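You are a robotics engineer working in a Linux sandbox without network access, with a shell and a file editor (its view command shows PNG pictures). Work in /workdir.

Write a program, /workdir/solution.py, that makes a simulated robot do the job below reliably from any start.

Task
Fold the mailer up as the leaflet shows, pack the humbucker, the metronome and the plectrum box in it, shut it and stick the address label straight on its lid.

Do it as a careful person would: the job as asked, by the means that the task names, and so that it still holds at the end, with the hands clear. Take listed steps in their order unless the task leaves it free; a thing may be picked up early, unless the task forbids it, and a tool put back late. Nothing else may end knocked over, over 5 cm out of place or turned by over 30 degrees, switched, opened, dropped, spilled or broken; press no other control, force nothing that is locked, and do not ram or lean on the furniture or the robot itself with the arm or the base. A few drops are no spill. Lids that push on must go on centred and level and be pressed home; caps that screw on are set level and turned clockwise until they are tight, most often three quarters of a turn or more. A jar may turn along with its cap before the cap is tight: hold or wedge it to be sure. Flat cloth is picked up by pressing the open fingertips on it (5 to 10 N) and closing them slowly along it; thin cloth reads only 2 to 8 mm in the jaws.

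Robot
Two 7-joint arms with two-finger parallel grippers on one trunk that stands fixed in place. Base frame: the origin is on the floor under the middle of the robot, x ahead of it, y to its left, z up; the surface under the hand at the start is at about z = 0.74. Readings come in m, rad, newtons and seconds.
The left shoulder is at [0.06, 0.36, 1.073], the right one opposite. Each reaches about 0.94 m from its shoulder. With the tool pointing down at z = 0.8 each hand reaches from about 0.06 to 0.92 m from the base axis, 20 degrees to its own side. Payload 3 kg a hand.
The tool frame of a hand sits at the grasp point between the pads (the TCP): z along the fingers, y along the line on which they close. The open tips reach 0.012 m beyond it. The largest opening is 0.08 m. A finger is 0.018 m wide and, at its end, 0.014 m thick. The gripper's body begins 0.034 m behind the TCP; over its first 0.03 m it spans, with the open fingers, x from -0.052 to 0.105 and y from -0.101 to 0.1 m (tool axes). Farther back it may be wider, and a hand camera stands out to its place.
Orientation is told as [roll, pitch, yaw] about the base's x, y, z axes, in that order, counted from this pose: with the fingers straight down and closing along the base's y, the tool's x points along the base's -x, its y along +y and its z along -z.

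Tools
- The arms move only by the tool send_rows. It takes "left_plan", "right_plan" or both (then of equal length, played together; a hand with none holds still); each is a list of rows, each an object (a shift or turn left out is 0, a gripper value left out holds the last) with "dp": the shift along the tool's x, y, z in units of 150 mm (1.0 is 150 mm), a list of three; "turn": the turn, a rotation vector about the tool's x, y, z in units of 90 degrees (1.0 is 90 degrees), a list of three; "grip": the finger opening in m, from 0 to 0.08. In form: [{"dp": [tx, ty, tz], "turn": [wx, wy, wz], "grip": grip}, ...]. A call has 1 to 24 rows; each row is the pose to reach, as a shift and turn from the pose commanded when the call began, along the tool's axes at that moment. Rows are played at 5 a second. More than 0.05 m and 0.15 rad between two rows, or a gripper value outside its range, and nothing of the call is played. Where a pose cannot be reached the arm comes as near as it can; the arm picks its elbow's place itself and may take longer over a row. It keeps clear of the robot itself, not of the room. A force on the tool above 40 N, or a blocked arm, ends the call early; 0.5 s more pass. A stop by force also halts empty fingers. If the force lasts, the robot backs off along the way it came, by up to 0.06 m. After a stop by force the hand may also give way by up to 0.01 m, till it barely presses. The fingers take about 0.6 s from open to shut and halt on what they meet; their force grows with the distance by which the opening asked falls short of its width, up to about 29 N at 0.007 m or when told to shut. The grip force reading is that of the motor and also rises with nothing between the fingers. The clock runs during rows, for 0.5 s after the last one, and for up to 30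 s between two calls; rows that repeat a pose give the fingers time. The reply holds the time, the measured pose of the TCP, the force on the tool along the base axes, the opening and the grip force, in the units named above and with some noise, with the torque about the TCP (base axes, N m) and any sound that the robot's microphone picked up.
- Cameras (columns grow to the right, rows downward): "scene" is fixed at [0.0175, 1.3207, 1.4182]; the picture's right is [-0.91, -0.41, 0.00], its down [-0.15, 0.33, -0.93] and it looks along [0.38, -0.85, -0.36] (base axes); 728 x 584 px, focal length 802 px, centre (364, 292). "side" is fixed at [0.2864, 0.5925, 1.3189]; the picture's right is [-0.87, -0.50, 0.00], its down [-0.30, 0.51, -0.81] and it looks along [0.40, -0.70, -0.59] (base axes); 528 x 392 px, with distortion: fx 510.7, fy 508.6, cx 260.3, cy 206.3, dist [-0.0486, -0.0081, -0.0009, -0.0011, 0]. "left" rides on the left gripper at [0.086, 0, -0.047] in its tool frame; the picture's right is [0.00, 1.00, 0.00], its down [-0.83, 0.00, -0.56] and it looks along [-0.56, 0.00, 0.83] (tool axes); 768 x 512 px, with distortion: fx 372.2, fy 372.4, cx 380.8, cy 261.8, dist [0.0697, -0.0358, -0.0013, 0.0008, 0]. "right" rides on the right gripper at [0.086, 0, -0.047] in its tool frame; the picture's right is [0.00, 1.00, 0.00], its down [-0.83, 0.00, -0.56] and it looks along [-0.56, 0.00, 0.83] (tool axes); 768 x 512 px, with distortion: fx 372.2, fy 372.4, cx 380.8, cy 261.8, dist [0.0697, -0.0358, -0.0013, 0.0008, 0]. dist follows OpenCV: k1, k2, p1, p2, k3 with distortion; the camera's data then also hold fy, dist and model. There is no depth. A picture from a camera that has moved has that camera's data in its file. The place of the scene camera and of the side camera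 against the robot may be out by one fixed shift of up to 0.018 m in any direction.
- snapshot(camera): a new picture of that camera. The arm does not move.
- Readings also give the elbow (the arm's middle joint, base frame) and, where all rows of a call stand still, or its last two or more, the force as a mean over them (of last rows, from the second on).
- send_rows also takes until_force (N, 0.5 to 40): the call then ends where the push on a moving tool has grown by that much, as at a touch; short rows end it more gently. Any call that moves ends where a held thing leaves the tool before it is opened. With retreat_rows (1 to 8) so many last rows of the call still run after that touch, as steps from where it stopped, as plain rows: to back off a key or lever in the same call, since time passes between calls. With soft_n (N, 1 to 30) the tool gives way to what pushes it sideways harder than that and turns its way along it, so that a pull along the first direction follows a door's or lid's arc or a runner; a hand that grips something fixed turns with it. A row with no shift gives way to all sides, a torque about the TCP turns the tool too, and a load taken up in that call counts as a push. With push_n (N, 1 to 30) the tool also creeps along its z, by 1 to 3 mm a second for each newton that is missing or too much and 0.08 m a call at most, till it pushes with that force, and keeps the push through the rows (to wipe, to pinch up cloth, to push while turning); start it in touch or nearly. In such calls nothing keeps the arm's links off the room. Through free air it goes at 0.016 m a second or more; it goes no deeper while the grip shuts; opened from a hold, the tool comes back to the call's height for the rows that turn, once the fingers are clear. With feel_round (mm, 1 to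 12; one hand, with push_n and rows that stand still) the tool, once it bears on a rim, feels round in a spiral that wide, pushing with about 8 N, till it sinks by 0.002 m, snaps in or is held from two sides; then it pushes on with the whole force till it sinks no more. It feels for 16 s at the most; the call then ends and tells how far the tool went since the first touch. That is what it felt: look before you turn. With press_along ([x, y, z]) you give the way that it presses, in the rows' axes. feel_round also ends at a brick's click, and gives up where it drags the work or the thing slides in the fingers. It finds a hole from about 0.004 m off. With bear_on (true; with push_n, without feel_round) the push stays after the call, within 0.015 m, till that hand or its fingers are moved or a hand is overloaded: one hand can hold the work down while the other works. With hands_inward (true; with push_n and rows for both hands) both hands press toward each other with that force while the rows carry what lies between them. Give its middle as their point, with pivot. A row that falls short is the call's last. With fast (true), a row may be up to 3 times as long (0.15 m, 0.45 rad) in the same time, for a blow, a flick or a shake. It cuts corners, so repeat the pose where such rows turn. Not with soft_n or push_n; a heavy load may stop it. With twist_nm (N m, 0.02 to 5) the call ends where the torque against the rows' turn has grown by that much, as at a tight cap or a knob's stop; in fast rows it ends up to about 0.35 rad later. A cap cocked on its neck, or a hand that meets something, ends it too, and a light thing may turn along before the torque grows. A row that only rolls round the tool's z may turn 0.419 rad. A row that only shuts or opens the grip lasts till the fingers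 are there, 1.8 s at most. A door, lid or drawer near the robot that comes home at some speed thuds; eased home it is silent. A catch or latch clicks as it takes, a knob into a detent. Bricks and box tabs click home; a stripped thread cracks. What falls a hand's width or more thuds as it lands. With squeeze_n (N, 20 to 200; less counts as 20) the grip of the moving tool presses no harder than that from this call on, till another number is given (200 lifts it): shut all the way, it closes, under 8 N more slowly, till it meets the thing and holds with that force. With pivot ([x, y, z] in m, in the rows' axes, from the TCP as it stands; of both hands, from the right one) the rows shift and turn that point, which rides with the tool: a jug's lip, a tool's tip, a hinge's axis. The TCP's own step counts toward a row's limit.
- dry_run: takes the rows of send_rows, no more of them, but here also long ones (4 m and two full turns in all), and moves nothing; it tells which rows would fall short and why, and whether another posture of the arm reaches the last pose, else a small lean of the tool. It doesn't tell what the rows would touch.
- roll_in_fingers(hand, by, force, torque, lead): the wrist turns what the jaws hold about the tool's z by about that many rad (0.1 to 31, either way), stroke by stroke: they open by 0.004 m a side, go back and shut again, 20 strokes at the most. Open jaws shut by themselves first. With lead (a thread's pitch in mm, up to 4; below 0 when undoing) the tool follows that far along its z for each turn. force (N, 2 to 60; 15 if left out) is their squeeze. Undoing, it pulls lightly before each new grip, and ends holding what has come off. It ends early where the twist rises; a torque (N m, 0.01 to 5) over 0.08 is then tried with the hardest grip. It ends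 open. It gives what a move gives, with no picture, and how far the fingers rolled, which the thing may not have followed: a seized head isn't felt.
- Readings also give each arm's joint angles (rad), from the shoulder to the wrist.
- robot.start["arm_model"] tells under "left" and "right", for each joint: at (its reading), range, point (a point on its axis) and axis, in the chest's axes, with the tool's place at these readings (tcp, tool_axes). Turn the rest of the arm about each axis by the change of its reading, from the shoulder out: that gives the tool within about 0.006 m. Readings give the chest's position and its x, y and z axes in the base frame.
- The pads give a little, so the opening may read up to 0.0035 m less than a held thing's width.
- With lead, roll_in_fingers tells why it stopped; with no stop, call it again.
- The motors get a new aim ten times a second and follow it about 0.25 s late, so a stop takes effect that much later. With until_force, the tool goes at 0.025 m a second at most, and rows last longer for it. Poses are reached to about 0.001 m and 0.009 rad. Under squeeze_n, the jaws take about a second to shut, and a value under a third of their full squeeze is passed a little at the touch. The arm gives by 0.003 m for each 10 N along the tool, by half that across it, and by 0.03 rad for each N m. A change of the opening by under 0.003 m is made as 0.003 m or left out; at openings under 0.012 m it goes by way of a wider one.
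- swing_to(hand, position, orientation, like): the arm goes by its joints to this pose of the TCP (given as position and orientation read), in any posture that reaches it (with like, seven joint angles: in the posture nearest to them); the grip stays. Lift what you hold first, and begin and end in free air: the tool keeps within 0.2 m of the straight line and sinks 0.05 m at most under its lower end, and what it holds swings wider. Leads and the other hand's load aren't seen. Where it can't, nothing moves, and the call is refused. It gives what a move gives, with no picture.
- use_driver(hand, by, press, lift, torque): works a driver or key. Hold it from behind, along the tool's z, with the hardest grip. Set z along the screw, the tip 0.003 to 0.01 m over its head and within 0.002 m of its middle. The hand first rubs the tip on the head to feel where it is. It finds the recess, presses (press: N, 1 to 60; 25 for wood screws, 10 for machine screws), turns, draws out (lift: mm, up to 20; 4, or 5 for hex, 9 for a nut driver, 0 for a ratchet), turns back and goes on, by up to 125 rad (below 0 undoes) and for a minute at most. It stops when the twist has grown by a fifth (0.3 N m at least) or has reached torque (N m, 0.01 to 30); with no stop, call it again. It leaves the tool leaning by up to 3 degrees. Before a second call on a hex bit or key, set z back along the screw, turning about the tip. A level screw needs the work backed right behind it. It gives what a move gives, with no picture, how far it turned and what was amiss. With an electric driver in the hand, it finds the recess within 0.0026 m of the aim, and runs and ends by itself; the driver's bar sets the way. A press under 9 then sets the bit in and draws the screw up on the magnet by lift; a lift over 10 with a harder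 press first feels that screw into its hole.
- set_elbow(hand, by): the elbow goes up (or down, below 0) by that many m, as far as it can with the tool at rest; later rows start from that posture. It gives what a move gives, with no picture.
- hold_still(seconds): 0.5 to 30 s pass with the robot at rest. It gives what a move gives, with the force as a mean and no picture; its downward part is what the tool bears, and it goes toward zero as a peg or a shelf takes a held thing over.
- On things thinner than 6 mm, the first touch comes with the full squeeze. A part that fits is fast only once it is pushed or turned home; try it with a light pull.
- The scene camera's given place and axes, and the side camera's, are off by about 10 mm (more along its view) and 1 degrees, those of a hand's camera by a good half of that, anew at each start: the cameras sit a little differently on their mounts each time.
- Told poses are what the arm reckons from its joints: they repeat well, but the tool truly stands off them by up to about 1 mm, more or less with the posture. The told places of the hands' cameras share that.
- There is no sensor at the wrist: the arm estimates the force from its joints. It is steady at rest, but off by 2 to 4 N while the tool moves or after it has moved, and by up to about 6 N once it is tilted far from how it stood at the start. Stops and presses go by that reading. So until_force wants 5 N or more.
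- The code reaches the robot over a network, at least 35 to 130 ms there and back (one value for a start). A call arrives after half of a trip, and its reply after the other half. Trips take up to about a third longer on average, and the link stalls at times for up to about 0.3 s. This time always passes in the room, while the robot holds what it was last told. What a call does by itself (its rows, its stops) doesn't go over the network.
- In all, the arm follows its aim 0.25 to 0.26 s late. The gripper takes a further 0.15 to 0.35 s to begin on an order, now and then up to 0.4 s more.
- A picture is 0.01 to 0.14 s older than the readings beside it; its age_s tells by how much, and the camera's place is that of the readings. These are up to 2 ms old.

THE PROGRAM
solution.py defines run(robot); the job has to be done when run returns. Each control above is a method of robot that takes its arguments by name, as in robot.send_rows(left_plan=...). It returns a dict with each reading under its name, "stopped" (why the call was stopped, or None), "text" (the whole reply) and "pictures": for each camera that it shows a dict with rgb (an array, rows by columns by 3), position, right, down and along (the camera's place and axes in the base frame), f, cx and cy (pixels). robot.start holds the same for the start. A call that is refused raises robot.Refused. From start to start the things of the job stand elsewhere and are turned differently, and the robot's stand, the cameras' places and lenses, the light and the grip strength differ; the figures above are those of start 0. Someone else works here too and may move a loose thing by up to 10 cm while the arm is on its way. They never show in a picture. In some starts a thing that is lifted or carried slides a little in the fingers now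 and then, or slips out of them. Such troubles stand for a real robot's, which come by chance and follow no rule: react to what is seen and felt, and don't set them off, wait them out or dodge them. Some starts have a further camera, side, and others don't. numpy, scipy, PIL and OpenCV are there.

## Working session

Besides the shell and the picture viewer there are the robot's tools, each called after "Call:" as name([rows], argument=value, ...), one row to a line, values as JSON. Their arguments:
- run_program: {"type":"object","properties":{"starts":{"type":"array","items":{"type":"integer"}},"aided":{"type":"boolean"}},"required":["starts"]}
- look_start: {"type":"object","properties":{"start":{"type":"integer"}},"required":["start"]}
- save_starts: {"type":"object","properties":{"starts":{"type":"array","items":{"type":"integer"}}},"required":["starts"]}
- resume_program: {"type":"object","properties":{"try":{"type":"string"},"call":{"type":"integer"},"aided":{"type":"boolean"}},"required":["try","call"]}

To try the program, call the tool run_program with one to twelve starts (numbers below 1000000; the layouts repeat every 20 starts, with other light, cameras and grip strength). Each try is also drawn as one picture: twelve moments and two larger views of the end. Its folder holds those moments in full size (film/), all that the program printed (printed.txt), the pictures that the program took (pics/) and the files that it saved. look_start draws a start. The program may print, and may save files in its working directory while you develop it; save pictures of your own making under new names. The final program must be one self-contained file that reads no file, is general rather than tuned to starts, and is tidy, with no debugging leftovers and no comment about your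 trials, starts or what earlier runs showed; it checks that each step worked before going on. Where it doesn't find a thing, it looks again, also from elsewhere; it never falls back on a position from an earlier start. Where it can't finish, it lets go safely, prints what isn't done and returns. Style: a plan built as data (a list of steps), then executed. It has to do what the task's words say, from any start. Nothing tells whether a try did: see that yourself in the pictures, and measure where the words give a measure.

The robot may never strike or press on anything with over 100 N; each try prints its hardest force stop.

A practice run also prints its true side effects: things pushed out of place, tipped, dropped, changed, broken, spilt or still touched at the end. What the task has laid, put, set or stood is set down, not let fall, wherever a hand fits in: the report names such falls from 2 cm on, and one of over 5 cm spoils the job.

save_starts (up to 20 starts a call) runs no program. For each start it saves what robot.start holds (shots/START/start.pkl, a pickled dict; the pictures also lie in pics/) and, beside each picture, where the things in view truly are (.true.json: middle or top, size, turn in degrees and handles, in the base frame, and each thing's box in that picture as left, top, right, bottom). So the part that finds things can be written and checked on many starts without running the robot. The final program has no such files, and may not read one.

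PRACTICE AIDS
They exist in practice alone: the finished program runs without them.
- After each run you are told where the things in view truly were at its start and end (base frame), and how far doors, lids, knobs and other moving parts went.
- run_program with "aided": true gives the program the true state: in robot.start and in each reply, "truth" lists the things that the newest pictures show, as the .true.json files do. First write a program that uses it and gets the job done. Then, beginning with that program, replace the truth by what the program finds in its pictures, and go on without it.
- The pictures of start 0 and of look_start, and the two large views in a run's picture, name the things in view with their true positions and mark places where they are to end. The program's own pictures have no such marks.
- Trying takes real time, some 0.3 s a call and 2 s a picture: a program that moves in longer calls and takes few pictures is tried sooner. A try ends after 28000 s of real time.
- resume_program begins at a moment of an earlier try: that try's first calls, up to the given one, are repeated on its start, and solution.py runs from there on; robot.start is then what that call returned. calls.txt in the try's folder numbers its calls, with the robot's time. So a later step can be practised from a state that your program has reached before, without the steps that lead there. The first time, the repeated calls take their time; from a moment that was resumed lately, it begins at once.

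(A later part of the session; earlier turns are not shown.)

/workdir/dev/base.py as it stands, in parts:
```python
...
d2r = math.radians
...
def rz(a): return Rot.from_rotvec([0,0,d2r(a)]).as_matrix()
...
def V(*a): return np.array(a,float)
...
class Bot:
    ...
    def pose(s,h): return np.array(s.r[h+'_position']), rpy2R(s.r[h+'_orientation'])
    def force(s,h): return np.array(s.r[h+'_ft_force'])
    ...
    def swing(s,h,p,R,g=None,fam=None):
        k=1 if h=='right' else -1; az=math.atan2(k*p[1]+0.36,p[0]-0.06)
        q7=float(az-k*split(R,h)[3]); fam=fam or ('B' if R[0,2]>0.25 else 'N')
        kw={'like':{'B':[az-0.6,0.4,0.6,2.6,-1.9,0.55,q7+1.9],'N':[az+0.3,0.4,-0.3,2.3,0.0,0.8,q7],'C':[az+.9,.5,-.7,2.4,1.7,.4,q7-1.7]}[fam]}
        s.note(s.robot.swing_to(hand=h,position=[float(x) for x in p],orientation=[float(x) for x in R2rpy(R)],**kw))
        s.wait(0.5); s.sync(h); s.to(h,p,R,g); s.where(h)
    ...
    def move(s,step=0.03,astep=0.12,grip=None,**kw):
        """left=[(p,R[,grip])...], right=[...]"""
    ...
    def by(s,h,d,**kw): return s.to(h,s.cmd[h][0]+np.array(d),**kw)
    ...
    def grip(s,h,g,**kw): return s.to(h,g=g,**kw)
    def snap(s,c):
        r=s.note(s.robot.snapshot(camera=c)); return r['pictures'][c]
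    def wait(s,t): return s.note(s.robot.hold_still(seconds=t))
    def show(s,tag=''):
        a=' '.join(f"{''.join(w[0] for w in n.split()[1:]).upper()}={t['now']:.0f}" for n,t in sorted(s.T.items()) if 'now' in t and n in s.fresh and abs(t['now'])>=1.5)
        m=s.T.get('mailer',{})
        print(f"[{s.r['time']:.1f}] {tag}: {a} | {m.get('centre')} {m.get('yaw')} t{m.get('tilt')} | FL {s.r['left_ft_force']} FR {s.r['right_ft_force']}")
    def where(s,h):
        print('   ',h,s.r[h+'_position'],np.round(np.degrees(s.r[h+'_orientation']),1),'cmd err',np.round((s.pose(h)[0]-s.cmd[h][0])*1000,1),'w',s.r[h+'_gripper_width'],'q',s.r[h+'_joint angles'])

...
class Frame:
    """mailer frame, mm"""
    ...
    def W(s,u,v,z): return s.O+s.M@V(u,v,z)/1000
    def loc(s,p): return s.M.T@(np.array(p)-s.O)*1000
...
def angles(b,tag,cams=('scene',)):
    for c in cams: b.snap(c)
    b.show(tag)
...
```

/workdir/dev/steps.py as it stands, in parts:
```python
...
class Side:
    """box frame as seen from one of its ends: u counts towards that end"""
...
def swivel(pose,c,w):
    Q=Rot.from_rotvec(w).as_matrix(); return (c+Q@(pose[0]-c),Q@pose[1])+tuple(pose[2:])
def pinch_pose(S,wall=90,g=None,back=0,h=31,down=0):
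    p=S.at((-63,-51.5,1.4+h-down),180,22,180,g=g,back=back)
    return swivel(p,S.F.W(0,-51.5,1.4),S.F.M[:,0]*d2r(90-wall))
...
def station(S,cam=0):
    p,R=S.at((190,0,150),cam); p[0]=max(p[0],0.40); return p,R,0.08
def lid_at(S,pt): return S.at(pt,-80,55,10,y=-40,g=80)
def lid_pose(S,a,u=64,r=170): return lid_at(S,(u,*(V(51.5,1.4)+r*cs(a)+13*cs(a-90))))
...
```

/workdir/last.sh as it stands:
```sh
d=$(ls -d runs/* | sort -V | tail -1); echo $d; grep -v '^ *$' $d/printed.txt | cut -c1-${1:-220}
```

```bash
cd /workdir; cat > dev/e22.py <<'E'
def run_(robot):
    b=Bot(robot); b.lenient=1
    F=Frame(V(0.535,0.0195,0.74),rz(-89)); S=Side(F,-1); T=Side(F,1)
    p,R=b.cmd['left']
    b.grip('right',0.03); b.show('let go'); b.by('right',[0,-0.03,0.12])
    b.swing('right',*station(T))
    b.move(right=[lid_at(T,(150,150,190)),lid_pose(T,62,110),lid_pose(T,62),lid_pose(T,76)]); angles(b,'behind',('scene','right'))
    b.move(left=[(p+V(0,0,0.001),R,0.014)]); angles(b,'eased',('scene','right')); b.where('left')
    for a in(88,96,102):
        b.move(right=[lid_pose(T,a)]); angles(b,f'push {a}',('scene','right'))
    r=b.grip('left',0); angles(b,'shut',('scene','right','left')); b.where('left'); print(r['text'])
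    b.grip('left',0.013)
    for z in(26,23,21,19):
        r=b.move(left=[(F.W(-94.5,-20,z),R)],step=0.003); b.show(f'down {z}'); print(F.loc(b.pose('left')[0]),r.get('sound'))
        if b.force('left')[2]>22: break
    b.grip('left',0); b.show('shut'); b.where('left')
    b.grip('left',0.03); b.show('open'); b.by('left',[0,0,0.09]); angles(b,'end',('left','scene','right'))
    b.move(right=[lid_pose(T,70),lid_pose(T,70,110),station(T)]); angles(b,'end',('left','scene','right'))
E
cat dev/base.py dev/steps.py dev/e22.py > solution.py
```

```text
(no output)
```

Call:
resume_program(try="033_start1", call=109, aided=true)

```text
start 1: the program ran to its end; ended at 244 s after 39 calls; force stops 0; side effects: none; picture: runs/036_start1/film.png
truly, at the start (base frame, m): mailer middle [0.521, -0.018, 0.741], turned -91.0 degrees; humbucker middle [0.586, 0.333, 0.75], turned 125.0 degrees; mailer inside top [0.525, -0.018, 0.743], turned -91.0 degrees; metronome middle [0.635, 0.217, 0.749], turned 26.0 degrees; plectrum box middle [0.737, 0.342, 0.749], turned 141.0 degrees; address label middle [0.647, -0.33, 0.816], turned -109.0 degrees; power lead middle [0.575, 0.472, 0.742]; power plug middle [0.687, 0.451, 0.745], turned 90.0 degrees; power plug middle [0.687, 0.493, 0.745], turned 90.0 degrees; patch lead middle [0.573, 0.558, 0.743]; patch plug middle [0.694, 0.537, 0.746], turned 90.0 degrees; mailer right back ear middle [0.594, -0.137, 0.741], turned to 0.0 degrees (shut 90.0, open 0.0); mailer right wall top middle [0.517, -0.172, 0.741], turned to 0.0 degrees (shut 90.0, open 0.0); mailer right inner wall middle [0.516, -0.201, 0.741], turned to 0.0 degrees (shut 90.0, open 0.0); mailer right lid wing middle [0.673, -0.128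, 0.741], turned to 0.0 degrees (shut 90.0, open 0.0); patch plug middle [0.694, 0.579, 0.746], turned 90.0 degrees
truly, at the end (base frame, m): mailer middle [0.516, 0.011, 0.741], turned -97.0 degrees; humbucker middle [0.75, 0.249, 0.75], turned -180.0 degrees; mailer inside top [0.52, 0.011, 0.743], turned -97.0 degrees; metronome middle [0.75, 0.169, 0.749], turned 0.0 degrees; plectrum box middle [0.737, 0.342, 0.749], turned 141.0 degrees; address label middle [0.647, -0.33, 0.816], turned -109.0 degrees; mailer left inner wall middle [0.529, 0.117, 0.799], turned to 71.8 degrees (shut 90.0, open 0.0); mailer left wall top middle [0.532, 0.141, 0.787], turned to 36.7 degrees (shut 90.0, open 0.0); mailer left lid wing middle [0.588, 0.109, 0.845], turned to -1.3 degrees (shut 90.0, open 0.0); mailer left front ear middle [0.494, 0.111, 0.77], turned to 86.5 degrees (shut 90.0, open 0.0); mailer left outer wall middle [0.53, 0.125, 0.763], turned to 52.1 degrees (shut 90.0, open 0.0); mailer left back ear middle [0.561, 0.104, 0.769], turned to 83.8 degrees (shut 90.0, open 0.0); mailer right lid wing middle [0.561, -0.101, 0.845], turned to 0.0 degrees (shut 90.0, open 0.0); mailer lid middle [0.574, 0.004, 0.844], turned to 8.0 degrees (shut 90.0, open 0.0); mailer front wall middle [0.461, 0.018, 0.767], turned to 80.7 degrees (shut 90.0, open 0.0); mailer tuck flap middle [0.574, 0.004, 0.917], turned to 0.7 degrees (shut 90.0, open 0.0)
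truly, parts that move: mailer right back ear turns from 90 (shut) to 0 (open) degrees: 0 at the start, 0 to 0 on the way, 0 at the end; mailer right wall top turns from 90 (shut) to 0 (open) degrees: 0 at the start, 0 to 1.3 on the way, 1.2 at the end; mailer right inner wall turns from 90 (shut) to 0 (open) degrees: 0 at the start, 0 to 0 on the way, 0 at the end; mailer right lid wing turns from 90 (shut) to 0 (open) degrees: 0 at the start, 0 to 0 on the way, 0 at the end; mailer left front ear turns from 90 (shut) to 0 (open) degrees: 89.9 at the start, 86.5 to 90 on the way, 86.5 at the end; mailer left inner wall turns from 90 (shut) to 0 (open) degrees: 121.6 at the start, 71.8 to 122.3 on the way, 71.8 at the end; mailer left outer wall turns from 90 (shut) to 0 (open) degrees: 90.4 at the start, 52.1 to 90.5 on the way, 52.1 at the end; mailer left wall top turns from 90 (shut) to 0 (open) degrees: 53.6 at the start, 36.7 to 66.7 on the way, 36.7 at the end
```

```bash
cd /workdir; ./last.sh 260
```

```text
runs/036_start1
[211.8] let go: FW=90 LBE=90 LFE=90 LIW=122 LOW=90 LWT=53 | [0.535, 0.019, 0.741] -89.0 t0 | FL [-1.9, -1.0, 13.8] FR [-0.1, -0.2, -0.4]
    right [0.5378, -0.1705, 0.9015] [ 0.1  0.1 91. ] cmd err [-0.5 -0.  -0.5] w 0.08 q [0.852, 0.188, -0.468, 2.344, 0.141, 0.635, -1.311]
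[223.4] behind: FW=82 LBE=90 LFE=90 LIW=120 LOW=90 LWT=58 L=7 | [0.536, 0.019, 0.742] -89.0 t0 | FL [0.6, 1.1, 0.6] FR [0.4, 0.4, -1.6]
[225.1] eased: FW=81 LBE=90 LFE=90 LIW=115 LOW=90 LWT=55 L=7 | [0.536, 0.022, 0.742] -89.0 t0 | FL [0.7, 0.6, -0.2] FR [0.6, 0.4, -1.7]
    left [0.5138, 0.1138, 0.7733] [ 0.1 -0.2  0.9] cmd err [ 0.2  0.5 -0.7] w 0.016 q [0.478, 0.487, 0.016, 2.311, -0.031, 0.344, 0.538]
[226.1] push 88: FW=81 LBE=90 LFE=90 LIW=118 LOW=90 LWT=56 L=8 | [0.535, 0.02, 0.743] -90.0 t1 | FL [0.3, 0.4, -0.1] FR [-0.4, 0.0, -1.4]
[227.0] push 96: FW=81 LBE=90 LFE=90 LIW=119 LOW=90 LWT=57 L=9 | [0.525, 0.017, 0.744] -96.0 t3 | FL [-0.1, 0.3, 0.5] FR [-0.3, -1.4, -0.9]
[227.8] push 102: FW=81 LBE=90 LFE=90 LIW=120 LOW=90 LWT=59 L=11 | [0.519, 0.016, 0.745] -100.0 t4 | FL [-1.0, 0.0, 1.4] FR [-2.3, -1.3, -0.1]
[228.9] shut: FW=81 LBE=90 LFE=90 LIW=120 LOW=90 LWT=60 L=17 | [0.527, 0.017, 0.746] -95.0 t5 | FL [-0.2, 1.7, 2.9] FR [-1.3, -1.4, 0.7]
    left [0.5137, 0.114, 0.7737] [ 0.2 -0.2  0.3] cmd err [ 0.1  0.7 -0.3] w 0.0101 q [0.476, 0.485, 0.016, 2.311, -0.033, 0.344, 0.529]
time: 228.9
left_position: [0.5137, 0.114, 0.7737]
left_orientation: [0.004, -0.004, 0.005]
left_ft_force: [-0.2, 1.7, 2.9]
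left_mean force: [-0.56, 1.17, 2.64]
left_ft_torque: [-0.12, -0.01, -0.4]
left_gripper_width: 0.0101
left_gripper_force: 22.7
left_joint angles: [0.476, 0.485, 0.016, 2.311, -0.033, 0.344, 0.529]
left_elbow: [0.2549, 0.258, 1.314]
right_position: [0.5631, -0.0309, 0.9506]
right_orientation: [0.963, -0.002, 0.194]
right_ft_force: [-1.3, -1.4, 0.7]
right_mean force: [-1.55, -1.17, 0.5]
right_ft_torque: [0.5, -0.51, -0.25]
right_gripper_width: 0.0798
right_gripper_force: 0.1
right_joint angles: [0.581, 0.335, -0.227, 2.082, 1.3, 1.077, -0.71]
right_elbow: [0.2199, -0.2768, 1.345]
left joints allow a turn about the tool's z of: [4.887, -2.269]
chest position: [-0.0001, -0.0002, 1.0729]
chest axes: [[1.0, 0.0, 0.0], [0.0, 1.0, 0.0], [0.0, 0.0, 1.0]]
[231.4] down 26: BW=82 FW=81 LBE=90 LFE=90 LIW=119 LOW=90 LWT=61 L=13 | [0.517, 0.016, 0.741] -100.0 t0 | FL [-1.0, 0.8, 7.1] FR [-1.6, -1.5, 0.2]
[-94.2347 -18.3582  28.2   ] None
[232.1] down 23: BW=84 FW=81 LBE=90 LFE=90 LIW=116 LOW=90 LWT=63 L=11 | [0.517, 0.017, 0.741] -100.0 t0 | FL [-0.9, 0.9, 7.0] FR [-1.9, -1.4, 0.3]
[-94.7556 -19.5493  24.7   ] None
[232.9] down 21: BW=84 FW=81 LBE=90 LFE=90 LIW=116 LOW=90 LWT=64 L=11 | [0.517, 0.017, 0.741] -100.0 t0 | FL [-1.2, 1.2, 10.5] FR [-2.2, -1.7, 0.1]
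[-94.8556 -19.5475  24.6   ] None
[233.6] down 19: BW=84 FW=81 LBE=90 LFE=90 LIW=114 LOW=90 LWT=66 L=10 | [0.517, 0.017, 0.742] -100.0 t0 | FL [-2.5, 2.1, 14.9] FR [-2.1, -1.5, 0.2]
[-94.7521 -19.3493  24.4   ] None
[235.2] shut: BW=84 FW=81 LBE=90 LFE=90 LIW=113 LOW=90 LWT=67 L=10 | [0.517, 0.017, 0.741] -100.0 t0 | FL [-3.1, 1.3, 15.4] FR [-1.9, -1.6, 0.1]
    left [0.5142, 0.1139, 0.7643] [ 0.2 -0.5  0.4] cmd err [0.8 0.3 5.3] w 0.0118 q [0.483, 0.511, 0.01, 2.306, -0.038, 0.319, 0.536]
[237.2] open: BW=90 FW=81 LBE=89 LFE=89 LIW=105 LOW=89 LWT=60 L=10 | [0.528, 0.02, 0.741] -93.0 t0 | FL [0.5, 0.4, 2.0] FR [-1.6, -1.5, 0.1]
[238.8] end: FW=81 LBE=84 LFE=86 LIW=72 LOW=52 LWT=37 L=8 | [0.516, 0.011, 0.741] -97.0 t0 | FL [0.0, 0.3, 1.3] FR [-2.1, -2.1, -1.0]
[243.7] end: FW=81 LBE=84 LFE=86 LIW=72 LOW=52 LWT=37 L=8 | [0.516, 0.011, 0.741] -97.0 t0 | FL [-0.2, 0.8, 1.0] FR [-0.2, -0.2, 0.8]
```

```bash
cd /workdir; cat > dev/e23.py <<'E'
def run_(robot):
    b=Bot(robot); b.lenient=1
    F=Frame(V(0.535,0.0195,0.74),rz(-89)); S=Side(F,-1); T=Side(F,1)
    p,R=b.cmd['left']
    def say(tag,cams=('scene','right')):
        angles(b,tag,cams); print('      L',F.loc(b.pose('left')[0]).round(1),b.r['left_gripper_width'])
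    def go(z,g):
        r=b.move(left=[(F.W(-94.8,-20,z),R,g)],step=0.003)
        if r.get('sound'): print('SOUND',r['sound'])
    go(27,0.014); go(20,0.014); say('palm')
    b.grip('right',0.03); b.by('right',[0,-0.03,0.12])
    b.swing('right',*station(T))
    b.move(right=[lid_at(T,(150,150,190)),lid_pose(T,62,110),lid_pose(T,62),lid_pose(T,76)]); say('behind')
    for a in(88,96,101):
        b.move(right=[lid_pose(T,a)]); say(f'push {a}')
    go(20,0); say('shut')
    go(17,0); say('press')
    b.move(right=[lid_pose(T,70),lid_pose(T,70,110),station(T)]); say('lid free')
    b.swing('right',*pinch_pose(S,81,g=30,back=90),fam='C')
    b.move(right=[pinch_pose(S,81,g=30,back=40),pinch_pose(S,81,g=30,back=2)]); b.grip('right',0); say('pinched')
    for w in(86,90,93):
        b.move(right=[pinch_pose(S,w,down=2)]); say(f'fw {w}')
    go(15,0); say('press')
    go(16,0.012); say('eased'); go(14,0.012); say('press')
    go(16,0.03); say('open'); b.by('left',[0,0,0.09]); angles(b,'end',('left','scene','right'))
E
cat dev/base.py dev/steps.py dev/e23.py > solution.py
```

```text
(no output)
```

Call:
resume_program(try="033_start1", call=109, aided=true)

```text
start 1: the program ran to its end; ended at 254 s after 62 calls; force stops 0; side effects: po mailer front is still touched; po mailer lid is still touched; picture: runs/037_start1/film.png
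truly, at the start (base frame, m): mailer middle [0.521, -0.018, 0.741], turned -91.0 degrees; humbucker middle [0.586, 0.333, 0.75], turned 125.0 degrees; mailer inside top [0.525, -0.018, 0.743], turned -91.0 degrees; metronome middle [0.635, 0.217, 0.749], turned 26.0 degrees; plectrum box middle [0.737, 0.342, 0.749], turned 141.0 degrees; address label middle [0.647, -0.33, 0.816], turned -109.0 degrees; power lead middle [0.575, 0.472, 0.742]; power plug middle [0.687, 0.451, 0.745], turned 90.0 degrees; power plug middle [0.687, 0.493, 0.745], turned 90.0 degrees; patch lead middle [0.573, 0.558, 0.743]; patch plug middle [0.694, 0.537, 0.746], turned 90.0 degrees; mailer right back ear middle [0.594, -0.137, 0.741], turned to 0.0 degrees (shut 90.0, open 0.0); mailer right wall top middle [0.517, -0.172, 0.741], turned to 0.0 degrees (shut 90.0, open 0.0); mailer right inner wall middle [0.516, -0.201, 0.741], turned to 0.0 degrees (shut 90.0, open 0.0); mailer right lid wing middle [0.673, -0.128, 0.741], turned to 0.0 degrees (shut 90.0, open 0.0); patch plug middle [0.694, 0.579, 0.746], turned 90.0 degrees
truly, at the end (base frame, m): mailer middle [0.537, 0.019, 0.741], turned -89.0 degrees; humbucker middle [0.75, 0.249, 0.75], turned -180.0 degrees; mailer inside top [0.541, 0.019, 0.743], turned -89.0 degrees; metronome middle [0.75, 0.169, 0.749], turned 0.0 degrees; plectrum box middle [0.737, 0.342, 0.749], turned 141.0 degrees; address label middle [0.647, -0.33, 0.816], turned -109.0 degrees; mailer left wall top middle [0.536, 0.115, 0.794], turned to 91.3 degrees (shut 90.0, open 0.0); mailer right front ear middle [0.487, -0.098, 0.767], turned to -0.9 degrees (shut 90.0, open 0.0); mailer front wall middle [0.486, 0.019, 0.768], turned to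 91.4 degrees (shut 90.0, open 0.0); mailer left front ear middle [0.507, 0.114, 0.766], turned to 89.4 degrees (shut 90.0, open 0.0); mailer left inner wall middle [0.536, 0.111, 0.769], turned to 87.9 degrees (shut 90.0, open 0.0); mailer left outer wall middle [0.536, 0.118, 0.768], turned to 89.5 degrees (shut 90.0, open 0.0); mailer left lid wing middle [0.588, 0.126, 0.845], turned to 0.0 degrees (shut 90.0, open 0.0); mailer right outer wall middle [0.538, -0.106, 0.742], turned to 0.4 degrees (shut 90.0, open 0.0); mailer left back ear middle [0.566, 0.115, 0.768], turned to 89.4 degrees (shut 90.0, open 0.0); mailer right wall top middle [0.539, -0.135, 0.742], turned to 1.1 degrees (shut 90.0, open 0.0)
truly, parts that move: mailer right back ear turns from 90 (shut) to 0 (open) degrees: 0 at the start, -0.8 to 0 on the way, -0.8 at the end; mailer right wall top turns from 90 (shut) to 0 (open) degrees: 0 at the start, 0 to 1.3 on the way, 1.1 at the end; mailer right inner wall turns from 90 (shut) to 0 (open) degrees: 0 at the start, 0 to 0.1 on the way, 0.1 at the end; mailer right lid wing turns from 90 (shut) to 0 (open) degrees: 0 at the start, 0 to 0 on the way, 0 at the end; mailer left front ear turns from 90 (shut) to 0 (open) degrees: 89.9 at the start, 89.3 to 89.9 on the way, 89.4 at the end; mailer left inner wall turns from 90 (shut) to 0 (open) degrees: 121.6 at the start, 87.9 to 121.8 on the way, 87.9 at the end; mailer left outer wall turns from 90 (shut) to 0 (open) degrees: 90.4 at the start, 89.4 to 90.4 on the way, 89.5 at the end; mailer left wall top turns from 90 (shut) to 0 (open) degrees: 53.6 at the start, 46.8 to 91.6 on the way, 91.3 at the end
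```

```bash
cd /workdir; ./last.sh 260
```

```text
runs/037_start1
[213.1] palm: FW=89 LBE=90 LFE=90 LIW=121 LOW=90 LWT=47 | [0.535, 0.021, 0.741] -89.0 t0 | FL [-4.2, -4.2, 25.0] FR [0.0, 0.1, 10.8]
      L [-92.6 -19.8  25.8] 0.0168
    right [0.5383, -0.1706, 0.9022] [ 0.2  0.1 91.3] cmd err [-0.  -0.1  0.2] w 0.08 q [0.867, 0.192, -0.483, 2.339, 0.148, 0.642, -1.321]
[227.0] behind: FW=82 LBE=90 LFE=89 LIW=106 LOW=90 LWT=69 L=7 | [0.537, 0.021, 0.749] -89.0 t5 | FL [0.8, 3.3, 21.2] FR [-0.4, 0.1, -0.4]
      L [-96.1 -18.3  24. ] 0.0149
[228.5] push 88: FW=82 LBE=89 LFE=89 LIW=103 LOW=89 LWT=72 L=10 | [0.537, 0.021, 0.749] -89.0 t4 | FL [1.1, 1.5, 18.7] FR [-1.5, 0.0, -0.3]
      L [-95.3 -18.2  23.8] 0.0153
[230.0] push 96: FW=82 LBE=89 LFE=89 LIW=103 LOW=89 LWT=72 L=14 | [0.535, 0.019, 0.749] -90.0 t4 | FL [0.9, 2.3, 19.2] FR [-0.7, -1.4, 0.1]
      L [-94.7 -18.1  23.8] 0.0153
[230.8] push 101: FW=82 LBE=89 LFE=89 LIW=103 LOW=89 LWT=72 L=14 TF=-4 | [0.532, 0.018, 0.748] -92.0 t4 | FL [1.1, 0.5, 18.1] FR [1.7, 0.3, 0.3]
      L [-94.  -18.4  23.9] 0.0153
[231.8] shut: FW=82 LBE=90 LFE=90 LIW=108 LOW=90 LWT=70 L=14 TF=-4 | [0.532, 0.018, 0.749] -92.0 t4 | FL [0.3, 2.7, 19.7] FR [0.9, 0.0, 0.6]
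      L [-95.4 -18.4  23.9] 0.0122
[233.4] press: FW=82 LBE=90 LFE=90 LIW=108 LOW=90 LWT=72 L=11 TF=-2 | [0.533, 0.018, 0.745] -91.0 t2 | FL [-2.1, 4.5, 25.6] FR [-0.8, 0.3, -0.6]
      L [-95.6 -18.4  23.7] 0.0097
[238.3] lid free: BW=91 FW=82 LBE=90 LFE=90 LIW=107 LOW=90 LWT=73 L=8 | [0.535, 0.018, 0.744] -90.0 t1 | FL [-0.5, 3.4, 24.8] FR [0.1, -0.3, 1.2]
      L [-94.9 -18.   23.6] 0.0092
    right [0.465, -0.0828, 0.8654] [ -9.7 -21.7  94.3] cmd err [-0.6  0.1 -0. ] w 0.0302 q [1.421, 0.26, -0.75, 2.484, 1.353, 0.377, -2.159]
[245.6] pinched: BW=91 FW=82 LBE=90 LFE=90 LIW=104 LOW=90 LWT=76 | [0.535, 0.018, 0.742] -90.0 t1 | FL [-1.1, 0.6, 25.8] FR [-0.2, 0.4, 1.0]
      L [-94.1 -17.9  23.2] 0.0092
[246.4] fw 86: BW=91 FW=86 LBE=90 LFE=90 LIW=104 LOW=90 LWT=76 | [0.536, 0.018, 0.741] -89.0 t0 | FL [0.3, 0.3, 26.2] FR [-2.3, -2.8, 3.4]
      L [-94.1 -17.9  23.2] 0.0092
[247.2] fw 90: FW=89 LBE=90 LFE=90 LIW=104 LOW=90 LWT=77 | [0.536, 0.018, 0.741] -89.0 t0 | FL [-0.3, 0.1, 26.0] FR [-1.1, -2.5, 4.4]
      L [-94.1 -17.8  23.1] 0.0092
[248.1] fw 93: FW=92 LBE=90 LFE=90 LIW=103 LOW=90 LWT=77 | [0.536, 0.018, 0.741] -89.0 t0 | FL [0.1, 0.3, 25.5] FR [-3.3, -4.0, 5.1]
      L [-94.2 -17.8  23. ] 0.0092
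[248.9] press: FW=92 LBE=90 LFE=90 LIW=103 LOW=90 LWT=78 | [0.536, 0.018, 0.741] -89.0 t0 | FL [-0.9, 1.9, 29.1] FR [-2.6, -4.0, 4.7]
      L [-94.2 -17.8  23. ] 0.0092
   >> ['heard: click']
[250.2] eased: FW=92 LBE=89 LFE=90 LIW=88 LOW=90 LWT=92 | [0.536, 0.018, 0.741] -89.0 t0 | FL [0.1, -0.3, 22.7] FR [-2.5, -4.0, 4.6]
      L [-93.8 -17.9  21.7] 0.0122
[251.1] press: FW=92 LBE=89 LFE=90 LIW=88 LOW=90 LWT=92 | [0.536, 0.018, 0.741] -89.0 t0 | FL [-3.3, -1.0, 28.7] FR [-2.7, -4.2, 4.6]
      L [-93.7 -17.8  21.6] 0.0122
[252.4] open: FW=92 LBE=89 LFE=90 LIW=88 LOW=90 LWT=92 | [0.536, 0.018, 0.741] -89.0 t0 | FL [1.1, -0.8, 23.5] FR [-2.5, -3.9, 4.4]
      L [-93.9 -17.9  21.7] 0.0302
[253.6] end: FW=91 LBE=89 LFE=89 LIW=88 LOW=90 LWT=91 | [0.537, 0.019, 0.741] -89.0 t0 | FL [1.0, -0.7, -1.3] FR [-1.8, -1.5, 4.9]
```

```bash
cd /workdir; cat > dev/e24.py <<'E'
def run_(robot):
    b=Bot(robot); b.lenient=1
    F=Frame(V(0.535,0.0195,0.74),rz(-89)); S=Side(F,-1); T=Side(F,1)
    p,R=b.cmd['left']; b.snap('scene'); b.snap('right')
    def say(tag,cams=()):
        angles(b,tag,cams); a=np.array(b.T['mailer left back ear']['axis']); print('      L',F.loc(b.pose('left')[0]).round(1),b.r['left_gripper_width'],'BW',round(math.degrees(math.atan2(abs(a[2]),a[0]*np.sign(a[2]))),1))
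    def go(z,g,u=-94.8,lean=0):
        q=swivel((F.W(u,-20,z),R,g),F.W(-95,0,40),F.M[:,1]*d2r(lean))
        r=b.move(left=[q],step=0.003)
    go(27,0.012); go(19,0.012); say('palm')
    for i in range(3):
        go(19,0); say('shut'); go(19,0.012); say('eased')
    for i in range(3):
        go(19,0.012,-92); say('in'); go(19,0.012,-98); say('out')
    for i in range(2):
        go(19,0.012,lean=5); say('lean+'); go(19,0.012,lean=-5); say('lean-')
    go(19,0.012); b.wait(10); say('wait')
    go(19,0); b.wait(10); say('wait shut')
    go(19,0.012); say('eased')
E
cat dev/base.py dev/steps.py dev/e24.py > solution.py
```

```text
(no output)
```

Call:
resume_program(try="033_start1", call=109, aided=true)

```text
start 1: the program ran to its end; ended at 229 s after 18 calls; force stops 0; side effects: po mailer front is still touched; po mailer left inner is still touched; po mailer left roll is still touched; picture: runs/038_start1/film.png
truly, at the start (base frame, m): mailer middle [0.521, -0.018, 0.741], turned -91.0 degrees; humbucker middle [0.586, 0.333, 0.75], turned 125.0 degrees; mailer inside top [0.525, -0.018, 0.743], turned -91.0 degrees; metronome middle [0.635, 0.217, 0.749], turned 26.0 degrees; plectrum box middle [0.737, 0.342, 0.749], turned 141.0 degrees; address label middle [0.647, -0.33, 0.816], turned -109.0 degrees; power lead middle [0.575, 0.472, 0.742]; power plug middle [0.687, 0.451, 0.745], turned 90.0 degrees; power plug middle [0.687, 0.493, 0.745], turned 90.0 degrees; patch lead middle [0.573, 0.558, 0.743]; patch plug middle [0.694, 0.537, 0.746], turned 90.0 degrees; mailer right back ear middle [0.594, -0.137, 0.741], turned to 0.0 degrees (shut 90.0, open 0.0); mailer right wall top middle [0.517, -0.172, 0.741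], turned to 0.0 degrees (shut 90.0, open 0.0); mailer right inner wall middle [0.516, -0.201, 0.741], turned to 0.0 degrees (shut 90.0, open 0.0); mailer right lid wing middle [0.673, -0.128, 0.741], turned to 0.0 degrees (shut 90.0, open 0.0); patch plug middle [0.694, 0.579, 0.746], turned 90.0 degrees
truly, at the end (base frame, m): mailer middle [0.535, 0.021, 0.741], turned -89.0 degrees; humbucker middle [0.75, 0.249, 0.75], turned -180.0 degrees; mailer inside top [0.539, 0.021, 0.743], turned -89.0 degrees; metronome middle [0.75, 0.169, 0.749], turned 0.0 degrees; plectrum box middle [0.737, 0.342, 0.749], turned 141.0 degrees; address label middle [0.647, -0.33, 0.816], turned -109.0 degrees; mailer left front ear middle [0.505, 0.116, 0.767], turned to 89.6 degrees (shut 90.0, open 0.0); mailer left outer wall middle [0.534, 0.119, 0.768], turned to 90.1 degrees (shut 90.0, open 0.0); mailer left inner wall middle [0.534, 0.113, 0.771], turned to 112.6 degrees (shut 90.0, open 0.0); mailer left wall top middle [0.534, 0.116, 0.796], turned to 66.8 degrees (shut 90.0, open 0.0); mailer right front ear middle [0.485, -0.097, 0.767], turned to -1.0 degrees (shut 90.0, open 0.0); mailer left back ear middle [0.568, 0.116, 0.77], turned to 89.9 degrees (shut 90.0, open 0.0); mailer front wall middle [0.484, 0.02, 0.768], turned to 89.3 degrees (shut 90.0, open 0.0); mailer right outer wall middle [0.537, -0.104, 0.742], turned to 0.7 degrees (shut 90.0, open 0.0); mailer right wall top middle [0.537, -0.134, 0.742], turned to 1.2 degrees (shut 90.0, open 0.0); mailer left lid wing middle [0.595, 0.128, 0.844], turned to 0.0 degrees (shut 90.0, open 0.0)
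truly, parts that move: mailer right back ear turns from 90 (shut) to 0 (open) degrees: 0 at the start, 0 to 0 on the way, 0 at the end; mailer right wall top turns from 90 (shut) to 0 (open) degrees: 0 at the start, 0 to 1.3 on the way, 1.2 at the end; mailer right inner wall turns from 90 (shut) to 0 (open) degrees: 0 at the start, 0 to 0 on the way, 0 at the end; mailer right lid wing turns from 90 (shut) to 0 (open) degrees: 0 at the start, 0 to 0 on the way, 0 at the end; mailer left front ear turns from 90 (shut) to 0 (open) degrees: 89.9 at the start, 89.5 to 89.9 on the way, 89.6 at the end; mailer left inner wall turns from 90 (shut) to 0 (open) degrees: 121.6 at the start, 109.6 to 123.4 on the way, 112.6 at the end; mailer left outer wall turns from 90 (shut) to 0 (open) degrees: 90.4 at the start, 89.7 to 90.6 on the way, 90.1 at the end; mailer left wall top turns from 90 (shut) to 0 (open) degrees: 53.6 at the start, 43.9 to 66.8 on the way, 66.8 at the end
```

```bash
cd /workdir; ./last.sh 260
```

```text
runs/038_start1
[213.5] palm: FW=89 LBE=90 LFE=90 LIW=122 LOW=90 LWT=47 | [0.535, 0.021, 0.741] -89.0 t0 | FL [-7.0, -2.3, 29.5] FR [0.7, 1.0, 10.4]
      L [-93.5 -20.5  26. ] 0.0166 BW 77.9
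[215.0] shut: FW=89 LBE=90 LFE=90 LIW=123 LOW=90 LWT=49 | [0.535, 0.021, 0.741] -89.0 t0 | FL [-6.1, 1.0, 30.7] FR [0.9, 0.8, 10.6]
      L [-95.  -20.2  25.6] 0.0132 BW 78.5
[217.4] eased: FW=90 LBE=90 LFE=90 LIW=122 LOW=90 LWT=51 | [0.535, 0.021, 0.741] -89.0 t0 | FL [0.2, -1.0, 4.2] FR [0.1, -0.2, 11.7]
      L [-95.1 -20.4  25.7] 0.0134 BW 79.0
[218.3] shut: FW=90 LBE=90 LFE=90 LIW=123 LOW=91 LWT=56 | [0.535, 0.021, 0.742] -89.0 t0 | FL [1.9, 3.1, 3.7] FR [-0.3, -0.7, 11.5]
      L [-96.9 -20.4  25.5] 0.0088 BW 79.0
[219.6] eased: FW=90 LBE=90 LFE=90 LIW=121 LOW=90 LWT=54 | [0.535, 0.021, 0.742] -89.0 t0 | FL [0.3, -0.6, 2.9] FR [0.0, -0.1, 11.6]
      L [-95.6 -21.   25.5] 0.0126 BW 79.0
[220.7] shut: FW=90 LBE=90 LFE=90 LIW=122 LOW=90 LWT=58 | [0.535, 0.021, 0.742] -89.0 t0 | FL [0.7, 4.2, 2.2] FR [0.6, -0.2, 11.6]
      L [-96.9 -20.6  25.6] 0.0088 BW 79.6
[221.9] eased: FW=90 LBE=90 LFE=90 LIW=120 LOW=90 LWT=55 | [0.535, 0.021, 0.742] -89.0 t0 | FL [0.4, 0.5, 2.6] FR [0.4, -0.1, 11.8]
      L [-95.4 -20.9  25.6] 0.0124 BW 79.6
[222.8] in: FW=89 LBE=90 LFE=90 LIW=114 LOW=90 LWT=59 | [0.535, 0.021, 0.741] -89.0 t0 | FL [-10.3, 10.2, 28.7] FR [1.7, 0.3, 10.4]
      L [-94.5 -20.4  24.8] 0.0139 BW 79.6
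[223.7] out: FW=89 LBE=90 LFE=90 LIW=114 LOW=90 LWT=61 | [0.535, 0.021, 0.741] -89.0 t0 | FL [-8.3, -3.8, 25.9] FR [1.5, 0.4, 11.2]
      L [-94.9 -20.3  24.3] 0.013 BW 80.3
[224.7] in: FW=89 LBE=90 LFE=90 LIW=111 LOW=90 LWT=63 | [0.535, 0.021, 0.741] -89.0 t0 | FL [-9.2, 8.9, 28.1] FR [1.6, 0.3, 10.7]
      L [-94.7 -20.3  24.1] 0.0134 BW 80.3
[225.6] out: FW=89 LBE=89 LFE=90 LIW=111 LOW=90 LWT=64 | [0.535, 0.021, 0.741] -89.0 t0 | FL [-6.1, -2.9, 25.2] FR [1.7, 0.5, 10.7]
      L [-94.9 -20.1  24.1] 0.0132 BW 80.8
[226.5] in: FW=89 LBE=90 LFE=90 LIW=110 LOW=90 LWT=65 | [0.535, 0.021, 0.741] -89.0 t0 | FL [-8.9, 8.8, 26.0] FR [1.6, 0.2, 11.0]
      L [-94.7 -20.1  24. ] 0.0134 BW 80.8
[227.5] out: FW=89 LBE=89 LFE=90 LIW=110 LOW=90 LWT=66 | [0.535, 0.021, 0.741] -89.0 t0 | FL [-5.1, -3.3, 22.9] FR [1.3, 0.2, 11.1]
      L [-95.1 -19.9  23.9] 0.013 BW 80.8
   >> ['stopped in row 1 (left hand): the held thing left the tool; the commanded pose is now the measured one']
    left [0.5135, 0.1159, 0.7643] [ 4.4 -0.8  1.1] cmd err [0.2 0.1 5.2] w 0.0111 q [0.581, 0.513, -0.077, 2.288, -0.099, 0.368, 0.627]
    right [0.4846, -0.0494, 0.7836] [ -0.6 -22.   90.9] cmd err [-0.2  1.9 -0.1] w 0.0029 q [1.272, 0.586, -0.625, 2.258, 1.457, 0.6, -2.145]
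[228.7] abort: FW=89 LBE=90 LFE=90 LIW=113 LOW=90 LWT=67 | [0.535, 0.021, 0.741] -89.0 t0 | FL [-1.1, 0.3, 2.1] FR [0.7, 0.7, -0.7]
```

```bash
cd /workdir; cat > dev/e25.py <<'E'
def run_(robot):
    b=Bot(robot); b.lenient=1
    F=Frame(V(0.535,0.0205,0.74),rz(-89)); S=Side(F,-1); T=Side(F,1)
    p,R=b.cmd['left']; b.snap('scene'); b.snap('right')
    def say(tag,cams=()):
        angles(b,tag,cams); a=np.array(b.T['mailer left back ear']['axis']); print('      L',F.loc(b.pose('left')[0]).round(1),b.r['left_gripper_width'],'BW',round(math.degrees(math.atan2(abs(a[2]),a[0]*np.sign(a[2]))),1))
    def go(z,g,du=0):
        r=b.move(left=[(F.W(-99.7+max(g,9.7)/2+du,-20,z),R,g/1000)]*2,step=0.004)
        return 'click' in r['text']
    go(28,13)
    for i in range(8):
        go(20-i*.3,26); say('wide')
        if go(20-i*.3,0): break
        say('shut')
        if go(20-i*.3,12): break
        say('eased')
    say('end')
E
cat dev/base.py dev/steps.py dev/e25.py > solution.py
```

```text
(no output)
```

Call:
resume_program(try="033_start1", call=109, aided=true)

```text
start 1: the program ran to its end; ended at 241 s after 27 calls; force stops 0; side effects: po mailer front is still touched; po mailer left side is still touched; po mailer left roll is still touched; picture: runs/039_start1/film.png
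truly, at the start (base frame, m): mailer middle [0.521, -0.018, 0.741], turned -91.0 degrees; humbucker middle [0.586, 0.333, 0.75], turned 125.0 degrees; mailer inside top [0.525, -0.018, 0.743], turned -91.0 degrees; metronome middle [0.635, 0.217, 0.749], turned 26.0 degrees; plectrum box middle [0.737, 0.342, 0.749], turned 141.0 degrees; address label middle [0.647, -0.33, 0.816], turned -109.0 degrees; power lead middle [0.575, 0.472, 0.742]; power plug middle [0.687, 0.451, 0.745], turned 90.0 degrees; power plug middle [0.687, 0.493, 0.745], turned 90.0 degrees; patch lead middle [0.573, 0.558, 0.743]; patch plug middle [0.694, 0.537, 0.746], turned 90.0 degrees; mailer right back ear middle [0.594, -0.137, 0.741], turned to 0.0 degrees (shut 90.0, open 0.0); mailer right wall top middle [0.517, -0.172, 0.741], turned to 0.0 degrees (shut 90.0, open 0.0); mailer right inner wall middle [0.516, -0.201, 0.741], turned to 0.0 degrees (shut 90.0, open 0.0); mailer right lid wing middle [0.673, -0.128, 0.741], turned to 0.0 degrees (shut 90.0, open 0.0); patch plug middle [0.694, 0.579, 0.746], turned 90.0 degrees
truly, at the end (base frame, m): mailer middle [0.536, 0.02, 0.741], turned -89.0 degrees; humbucker middle [0.75, 0.249, 0.75], turned -180.0 degrees; mailer inside top [0.54, 0.02, 0.743], turned -89.0 degrees; metronome middle [0.75, 0.169, 0.749], turned 0.0 degrees; plectrum box middle [0.737, 0.342, 0.749], turned 141.0 degrees; address label middle [0.647, -0.33, 0.816], turned -109.0 degrees; mailer left front ear middle [0.505, 0.115, 0.767], turned to 89.4 degrees (shut 90.0, open 0.0); mailer left outer wall middle [0.534, 0.118, 0.768], turned to 89.5 degrees (shut 90.0, open 0.0); mailer left inner wall middle [0.535, 0.11, 0.771], turned to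 105.1 degrees (shut 90.0, open 0.0); mailer left wall top middle [0.535, 0.115, 0.796], turned to 70.7 degrees (shut 90.0, open 0.0); mailer right front ear middle [0.485, -0.098, 0.767], turned to -1.0 degrees (shut 90.0, open 0.0); mailer left back ear middle [0.568, 0.115, 0.769], turned to 89.4 degrees (shut 90.0, open 0.0); mailer front wall middle [0.484, 0.019, 0.768], turned to 89.2 degrees (shut 90.0, open 0.0); mailer right outer wall middle [0.537, -0.105, 0.742], turned to 0.8 degrees (shut 90.0, open 0.0); mailer right wall top middle [0.538, -0.135, 0.742], turned to 1.2 degrees (shut 90.0, open 0.0); mailer left lid wing middle [0.595, 0.127, 0.844], turned to 0.0 degrees (shut 90.0, open 0.0)
truly, parts that move: mailer right back ear turns from 90 (shut) to 0 (open) degrees: 0 at the start, 0 to 0 on the way, 0 at the end; mailer right wall top turns from 90 (shut) to 0 (open) degrees: 0 at the start, 0 to 1.3 on the way, 1.2 at the end; mailer right inner wall turns from 90 (shut) to 0 (open) degrees: 0 at the start, 0 to 0 on the way, 0 at the end; mailer right lid wing turns from 90 (shut) to 0 (open) degrees: 0 at the start, 0 to 0 on the way, 0 at the end; mailer left front ear turns from 90 (shut) to 0 (open) degrees: 89.9 at the start, 89.4 to 95.9 on the way, 89.4 at the end; mailer left inner wall turns from 90 (shut) to 0 (open) degrees: 121.6 at the start, 93.5 to 122.1 on the way, 105.1 at the end; mailer left outer wall turns from 90 (shut) to 0 (open) degrees: 90.4 at the start, 89.2 to 90.8 on the way, 89.5 at the end; mailer left wall top turns from 90 (shut) to 0 (open) degrees: 53.6 at the start, 49.1 to 73 on the way, 70.7 at the end
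```

```bash
cd /workdir; ./last.sh 260
```

```text
runs/039_start1
[212.8] wide: FW=89 LBE=92 LFE=95 LIW=112 LOW=91 LWT=49 | [0.535, 0.02, 0.741] -89.0 t0 | FL [-7.1, 10.1, 28.2] FR [-0.3, -0.6, 11.3]
      L [-90.1 -19.7  25.6] 0.0271 BW 77.3
[214.2] shut: FW=89 LBE=89 LFE=89 LIW=112 LOW=90 LWT=57 | [0.535, 0.02, 0.741] -89.0 t0 | FL [-1.3, -6.7, 22.5] FR [-0.4, 0.2, 11.6]
      L [-91.7 -19.4  24.8] 0.0168 BW 77.9
[215.6] eased: FW=89 LBE=90 LFE=90 LIW=113 LOW=90 LWT=58 | [0.535, 0.02, 0.741] -89.0 t0 | FL [-2.0, -0.7, 24.0] FR [0.2, 0.1, 10.8]
      L [-92.4 -19.3  25. ] 0.0155 BW 78.5
[216.8] wide: FW=89 LBE=94 LFE=96 LIW=99 LOW=91 LWT=63 | [0.535, 0.02, 0.741] -89.0 t0 | FL [-2.9, 11.1, 23.2] FR [-0.3, -0.3, 11.5]
      L [-90.4 -19.5  24.4] 0.0269 BW 79.0
[218.1] shut: FW=89 LBE=90 LFE=90 LIW=109 LOW=90 LWT=67 | [0.535, 0.02, 0.741] -89.0 t0 | FL [-1.6, 0.1, 22.8] FR [-0.2, 0.1, 11.3]
      L [-93.9 -19.4  24. ] 0.0122 BW 79.6
[219.6] eased: FW=89 LBE=90 LFE=90 LIW=107 LOW=90 LWT=68 | [0.535, 0.02, 0.741] -89.0 t0 | FL [-1.4, 2.7, 23.0] FR [-0.1, 0.0, 11.2]
      L [-93.4 -19.3  24. ] 0.0134 BW 80.2
[220.7] wide: FW=89 LBE=94 LFE=96 LIW=94 LOW=91 LWT=71 | [0.535, 0.02, 0.741] -89.0 t0 | FL [-3.8, 13.2, 24.4] FR [-0.9, -1.1, 11.9]
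      L [-91.3 -19.   23.5] 0.0265 BW 80.3
[222.1] shut: FW=89 LBE=89 LFE=89 LIW=100 LOW=89 LWT=73 | [0.536, 0.02, 0.741] -89.0 t0 | FL [-1.4, -4.1, 20.7] FR [-2.2, -0.5, 12.8]
      L [-92.5 -18.9  23.3] 0.0147 BW 80.8
[223.0] eased: FW=89 LBE=89 LFE=89 LIW=100 LOW=89 LWT=73 | [0.536, 0.02, 0.741] -89.0 t0 | FL [-2.1, -2.5, 19.9] FR [-0.8, 0.1, 11.7]
      L [-92.6 -18.9  23.4] 0.0147 BW 80.8
[224.1] wide: FW=89 LBE=93 LFE=93 LIW=102 LOW=91 LWT=71 | [0.536, 0.02, 0.741] -89.0 t0 | FL [-4.2, 13.2, 24.6] FR [-0.7, -0.4, 10.8]
      L [-90.9 -18.9  23.7] 0.0256 BW 81.4
[225.4] shut: FW=89 LBE=89 LFE=89 LIW=100 LOW=89 LWT=73 | [0.536, 0.02, 0.741] -89.0 t0 | FL [0.1, -3.4, 18.2] FR [-0.9, 0.5, 11.2]
      L [-92.5 -18.9  23.3] 0.0143 BW 81.4
[226.4] eased: FW=89 LBE=89 LFE=89 LIW=101 LOW=89 LWT=73 | [0.536, 0.02, 0.741] -89.0 t0 | FL [0.1, 0.0, 19.9] FR [0.4, -0.8, 10.9]
      L [-92.5 -18.9  23.4] 0.0145 BW 81.4
[227.5] wide: FW=89 LBE=93 LFE=93 LIW=102 LOW=91 LWT=71 | [0.536, 0.02, 0.741] -89.0 t0 | FL [-2.7, 13.0, 23.7] FR [-0.2, -1.4, 11.0]
      L [-91.  -18.8  23.6] 0.0265 BW 81.4
[228.9] shut: FW=89 LBE=89 LFE=89 LIW=103 LOW=89 LWT=72 | [0.536, 0.02, 0.741] -89.0 t0 | FL [-1.0, -3.6, 21.1] FR [0.2, -1.1, 11.0]
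      L [-93.1 -18.7  23.3] 0.0134 BW 81.4
[229.8] eased: FW=89 LBE=89 LFE=89 LIW=103 LOW=89 LWT=72 | [0.536, 0.02, 0.741] -89.0 t0 | FL [-0.1, -1.5, 19.6] FR [-0.2, -0.9, 11.4]
      L [-93.  -18.7  23.4] 0.0139 BW 81.4
[230.9] wide: FW=89 LBE=92 LFE=93 LIW=104 LOW=91 LWT=70 | [0.536, 0.02, 0.741] -89.0 t0 | FL [-4.1, 12.0, 24.1] FR [0.0, -0.9, 11.4]
      L [-91.2 -18.5  23.6] 0.0258 BW 81.4
[232.3] shut: FW=89 LBE=89 LFE=89 LIW=104 LOW=89 LWT=71 | [0.536, 0.02, 0.741] -89.0 t0 | FL [1.3, -2.8, 22.7] FR [-1.8, -1.6, 12.7]
      L [-93.5 -18.7  23.6] 0.013 BW 81.4
[233.7] eased: FW=89 LBE=89 LFE=89 LIW=104 LOW=90 LWT=71 | [0.536, 0.02, 0.741] -89.0 t0 | FL [0.0, -0.6, 22.9] FR [0.6, -0.2, 10.0]
      L [-93.5 -18.7  23.6] 0.0132 BW 81.4
[234.8] wide: FW=89 LBE=92 LFE=92 LIW=105 LOW=91 LWT=70 | [0.536, 0.02, 0.741] -89.0 t0 | FL [-1.3, 13.2, 27.1] FR [-0.2, -0.9, 11.0]
      L [-91.4 -18.5  23.6] 0.0262 BW 81.4
[236.2] shut: FW=89 LBE=89 LFE=89 LIW=104 LOW=90 LWT=71 | [0.536, 0.02, 0.741] -89.0 t0 | FL [-0.7, -0.2, 22.4] FR [0.6, -0.4, 10.6]
      L [-93.4 -18.4  23.5] 0.0126 BW 81.4
[237.6] eased: FW=89 LBE=89 LFE=89 LIW=104 LOW=90 LWT=71 | [0.536, 0.02, 0.741] -89.0 t0 | FL [0.0, -0.7, 23.1] FR [0.0, -0.7, 11.3]
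      L [-93.4 -18.4  23.5] 0.013 BW 81.4
[238.7] wide: FW=89 LBE=92 LFE=92 LIW=105 LOW=91 LWT=70 | [0.536, 0.02, 0.741] -89.0 t0 | FL [-2.0, 14.2, 26.1] FR [0.2, -1.0, 10.9]
      L [-91.6 -18.5  23.8] 0.026 BW 81.4
[240.1] shut: FW=89 LBE=89 LFE=89 LIW=105 LOW=90 LWT=71 | [0.536, 0.02, 0.741] -89.0 t0 | FL [0.8, -2.2, 23.3] FR [-0.5, -0.2, 11.1]
      L [-93.6 -18.4  23.7] 0.0124 BW 81.4
[241.0] eased: FW=89 LBE=89 LFE=89 LIW=105 LOW=90 LWT=71 | [0.536, 0.02, 0.741] -89.0 t0 | FL [-0.9, -0.2, 23.3] FR [-0.3, -0.7, 10.8]
      L [-93.7 -18.4  23.7] 0.0122 BW 81.4
[241.0] end: FW=89 LBE=89 LFE=89 LIW=105 LOW=90 LWT=71 | [0.536, 0.02, 0.741] -89.0 t0 | FL [-0.9, -0.2, 23.3] FR [-0.3, -0.7, 10.8]
      L [-93.7 -18.4  23.7] 0.0122 BW 81.4
```

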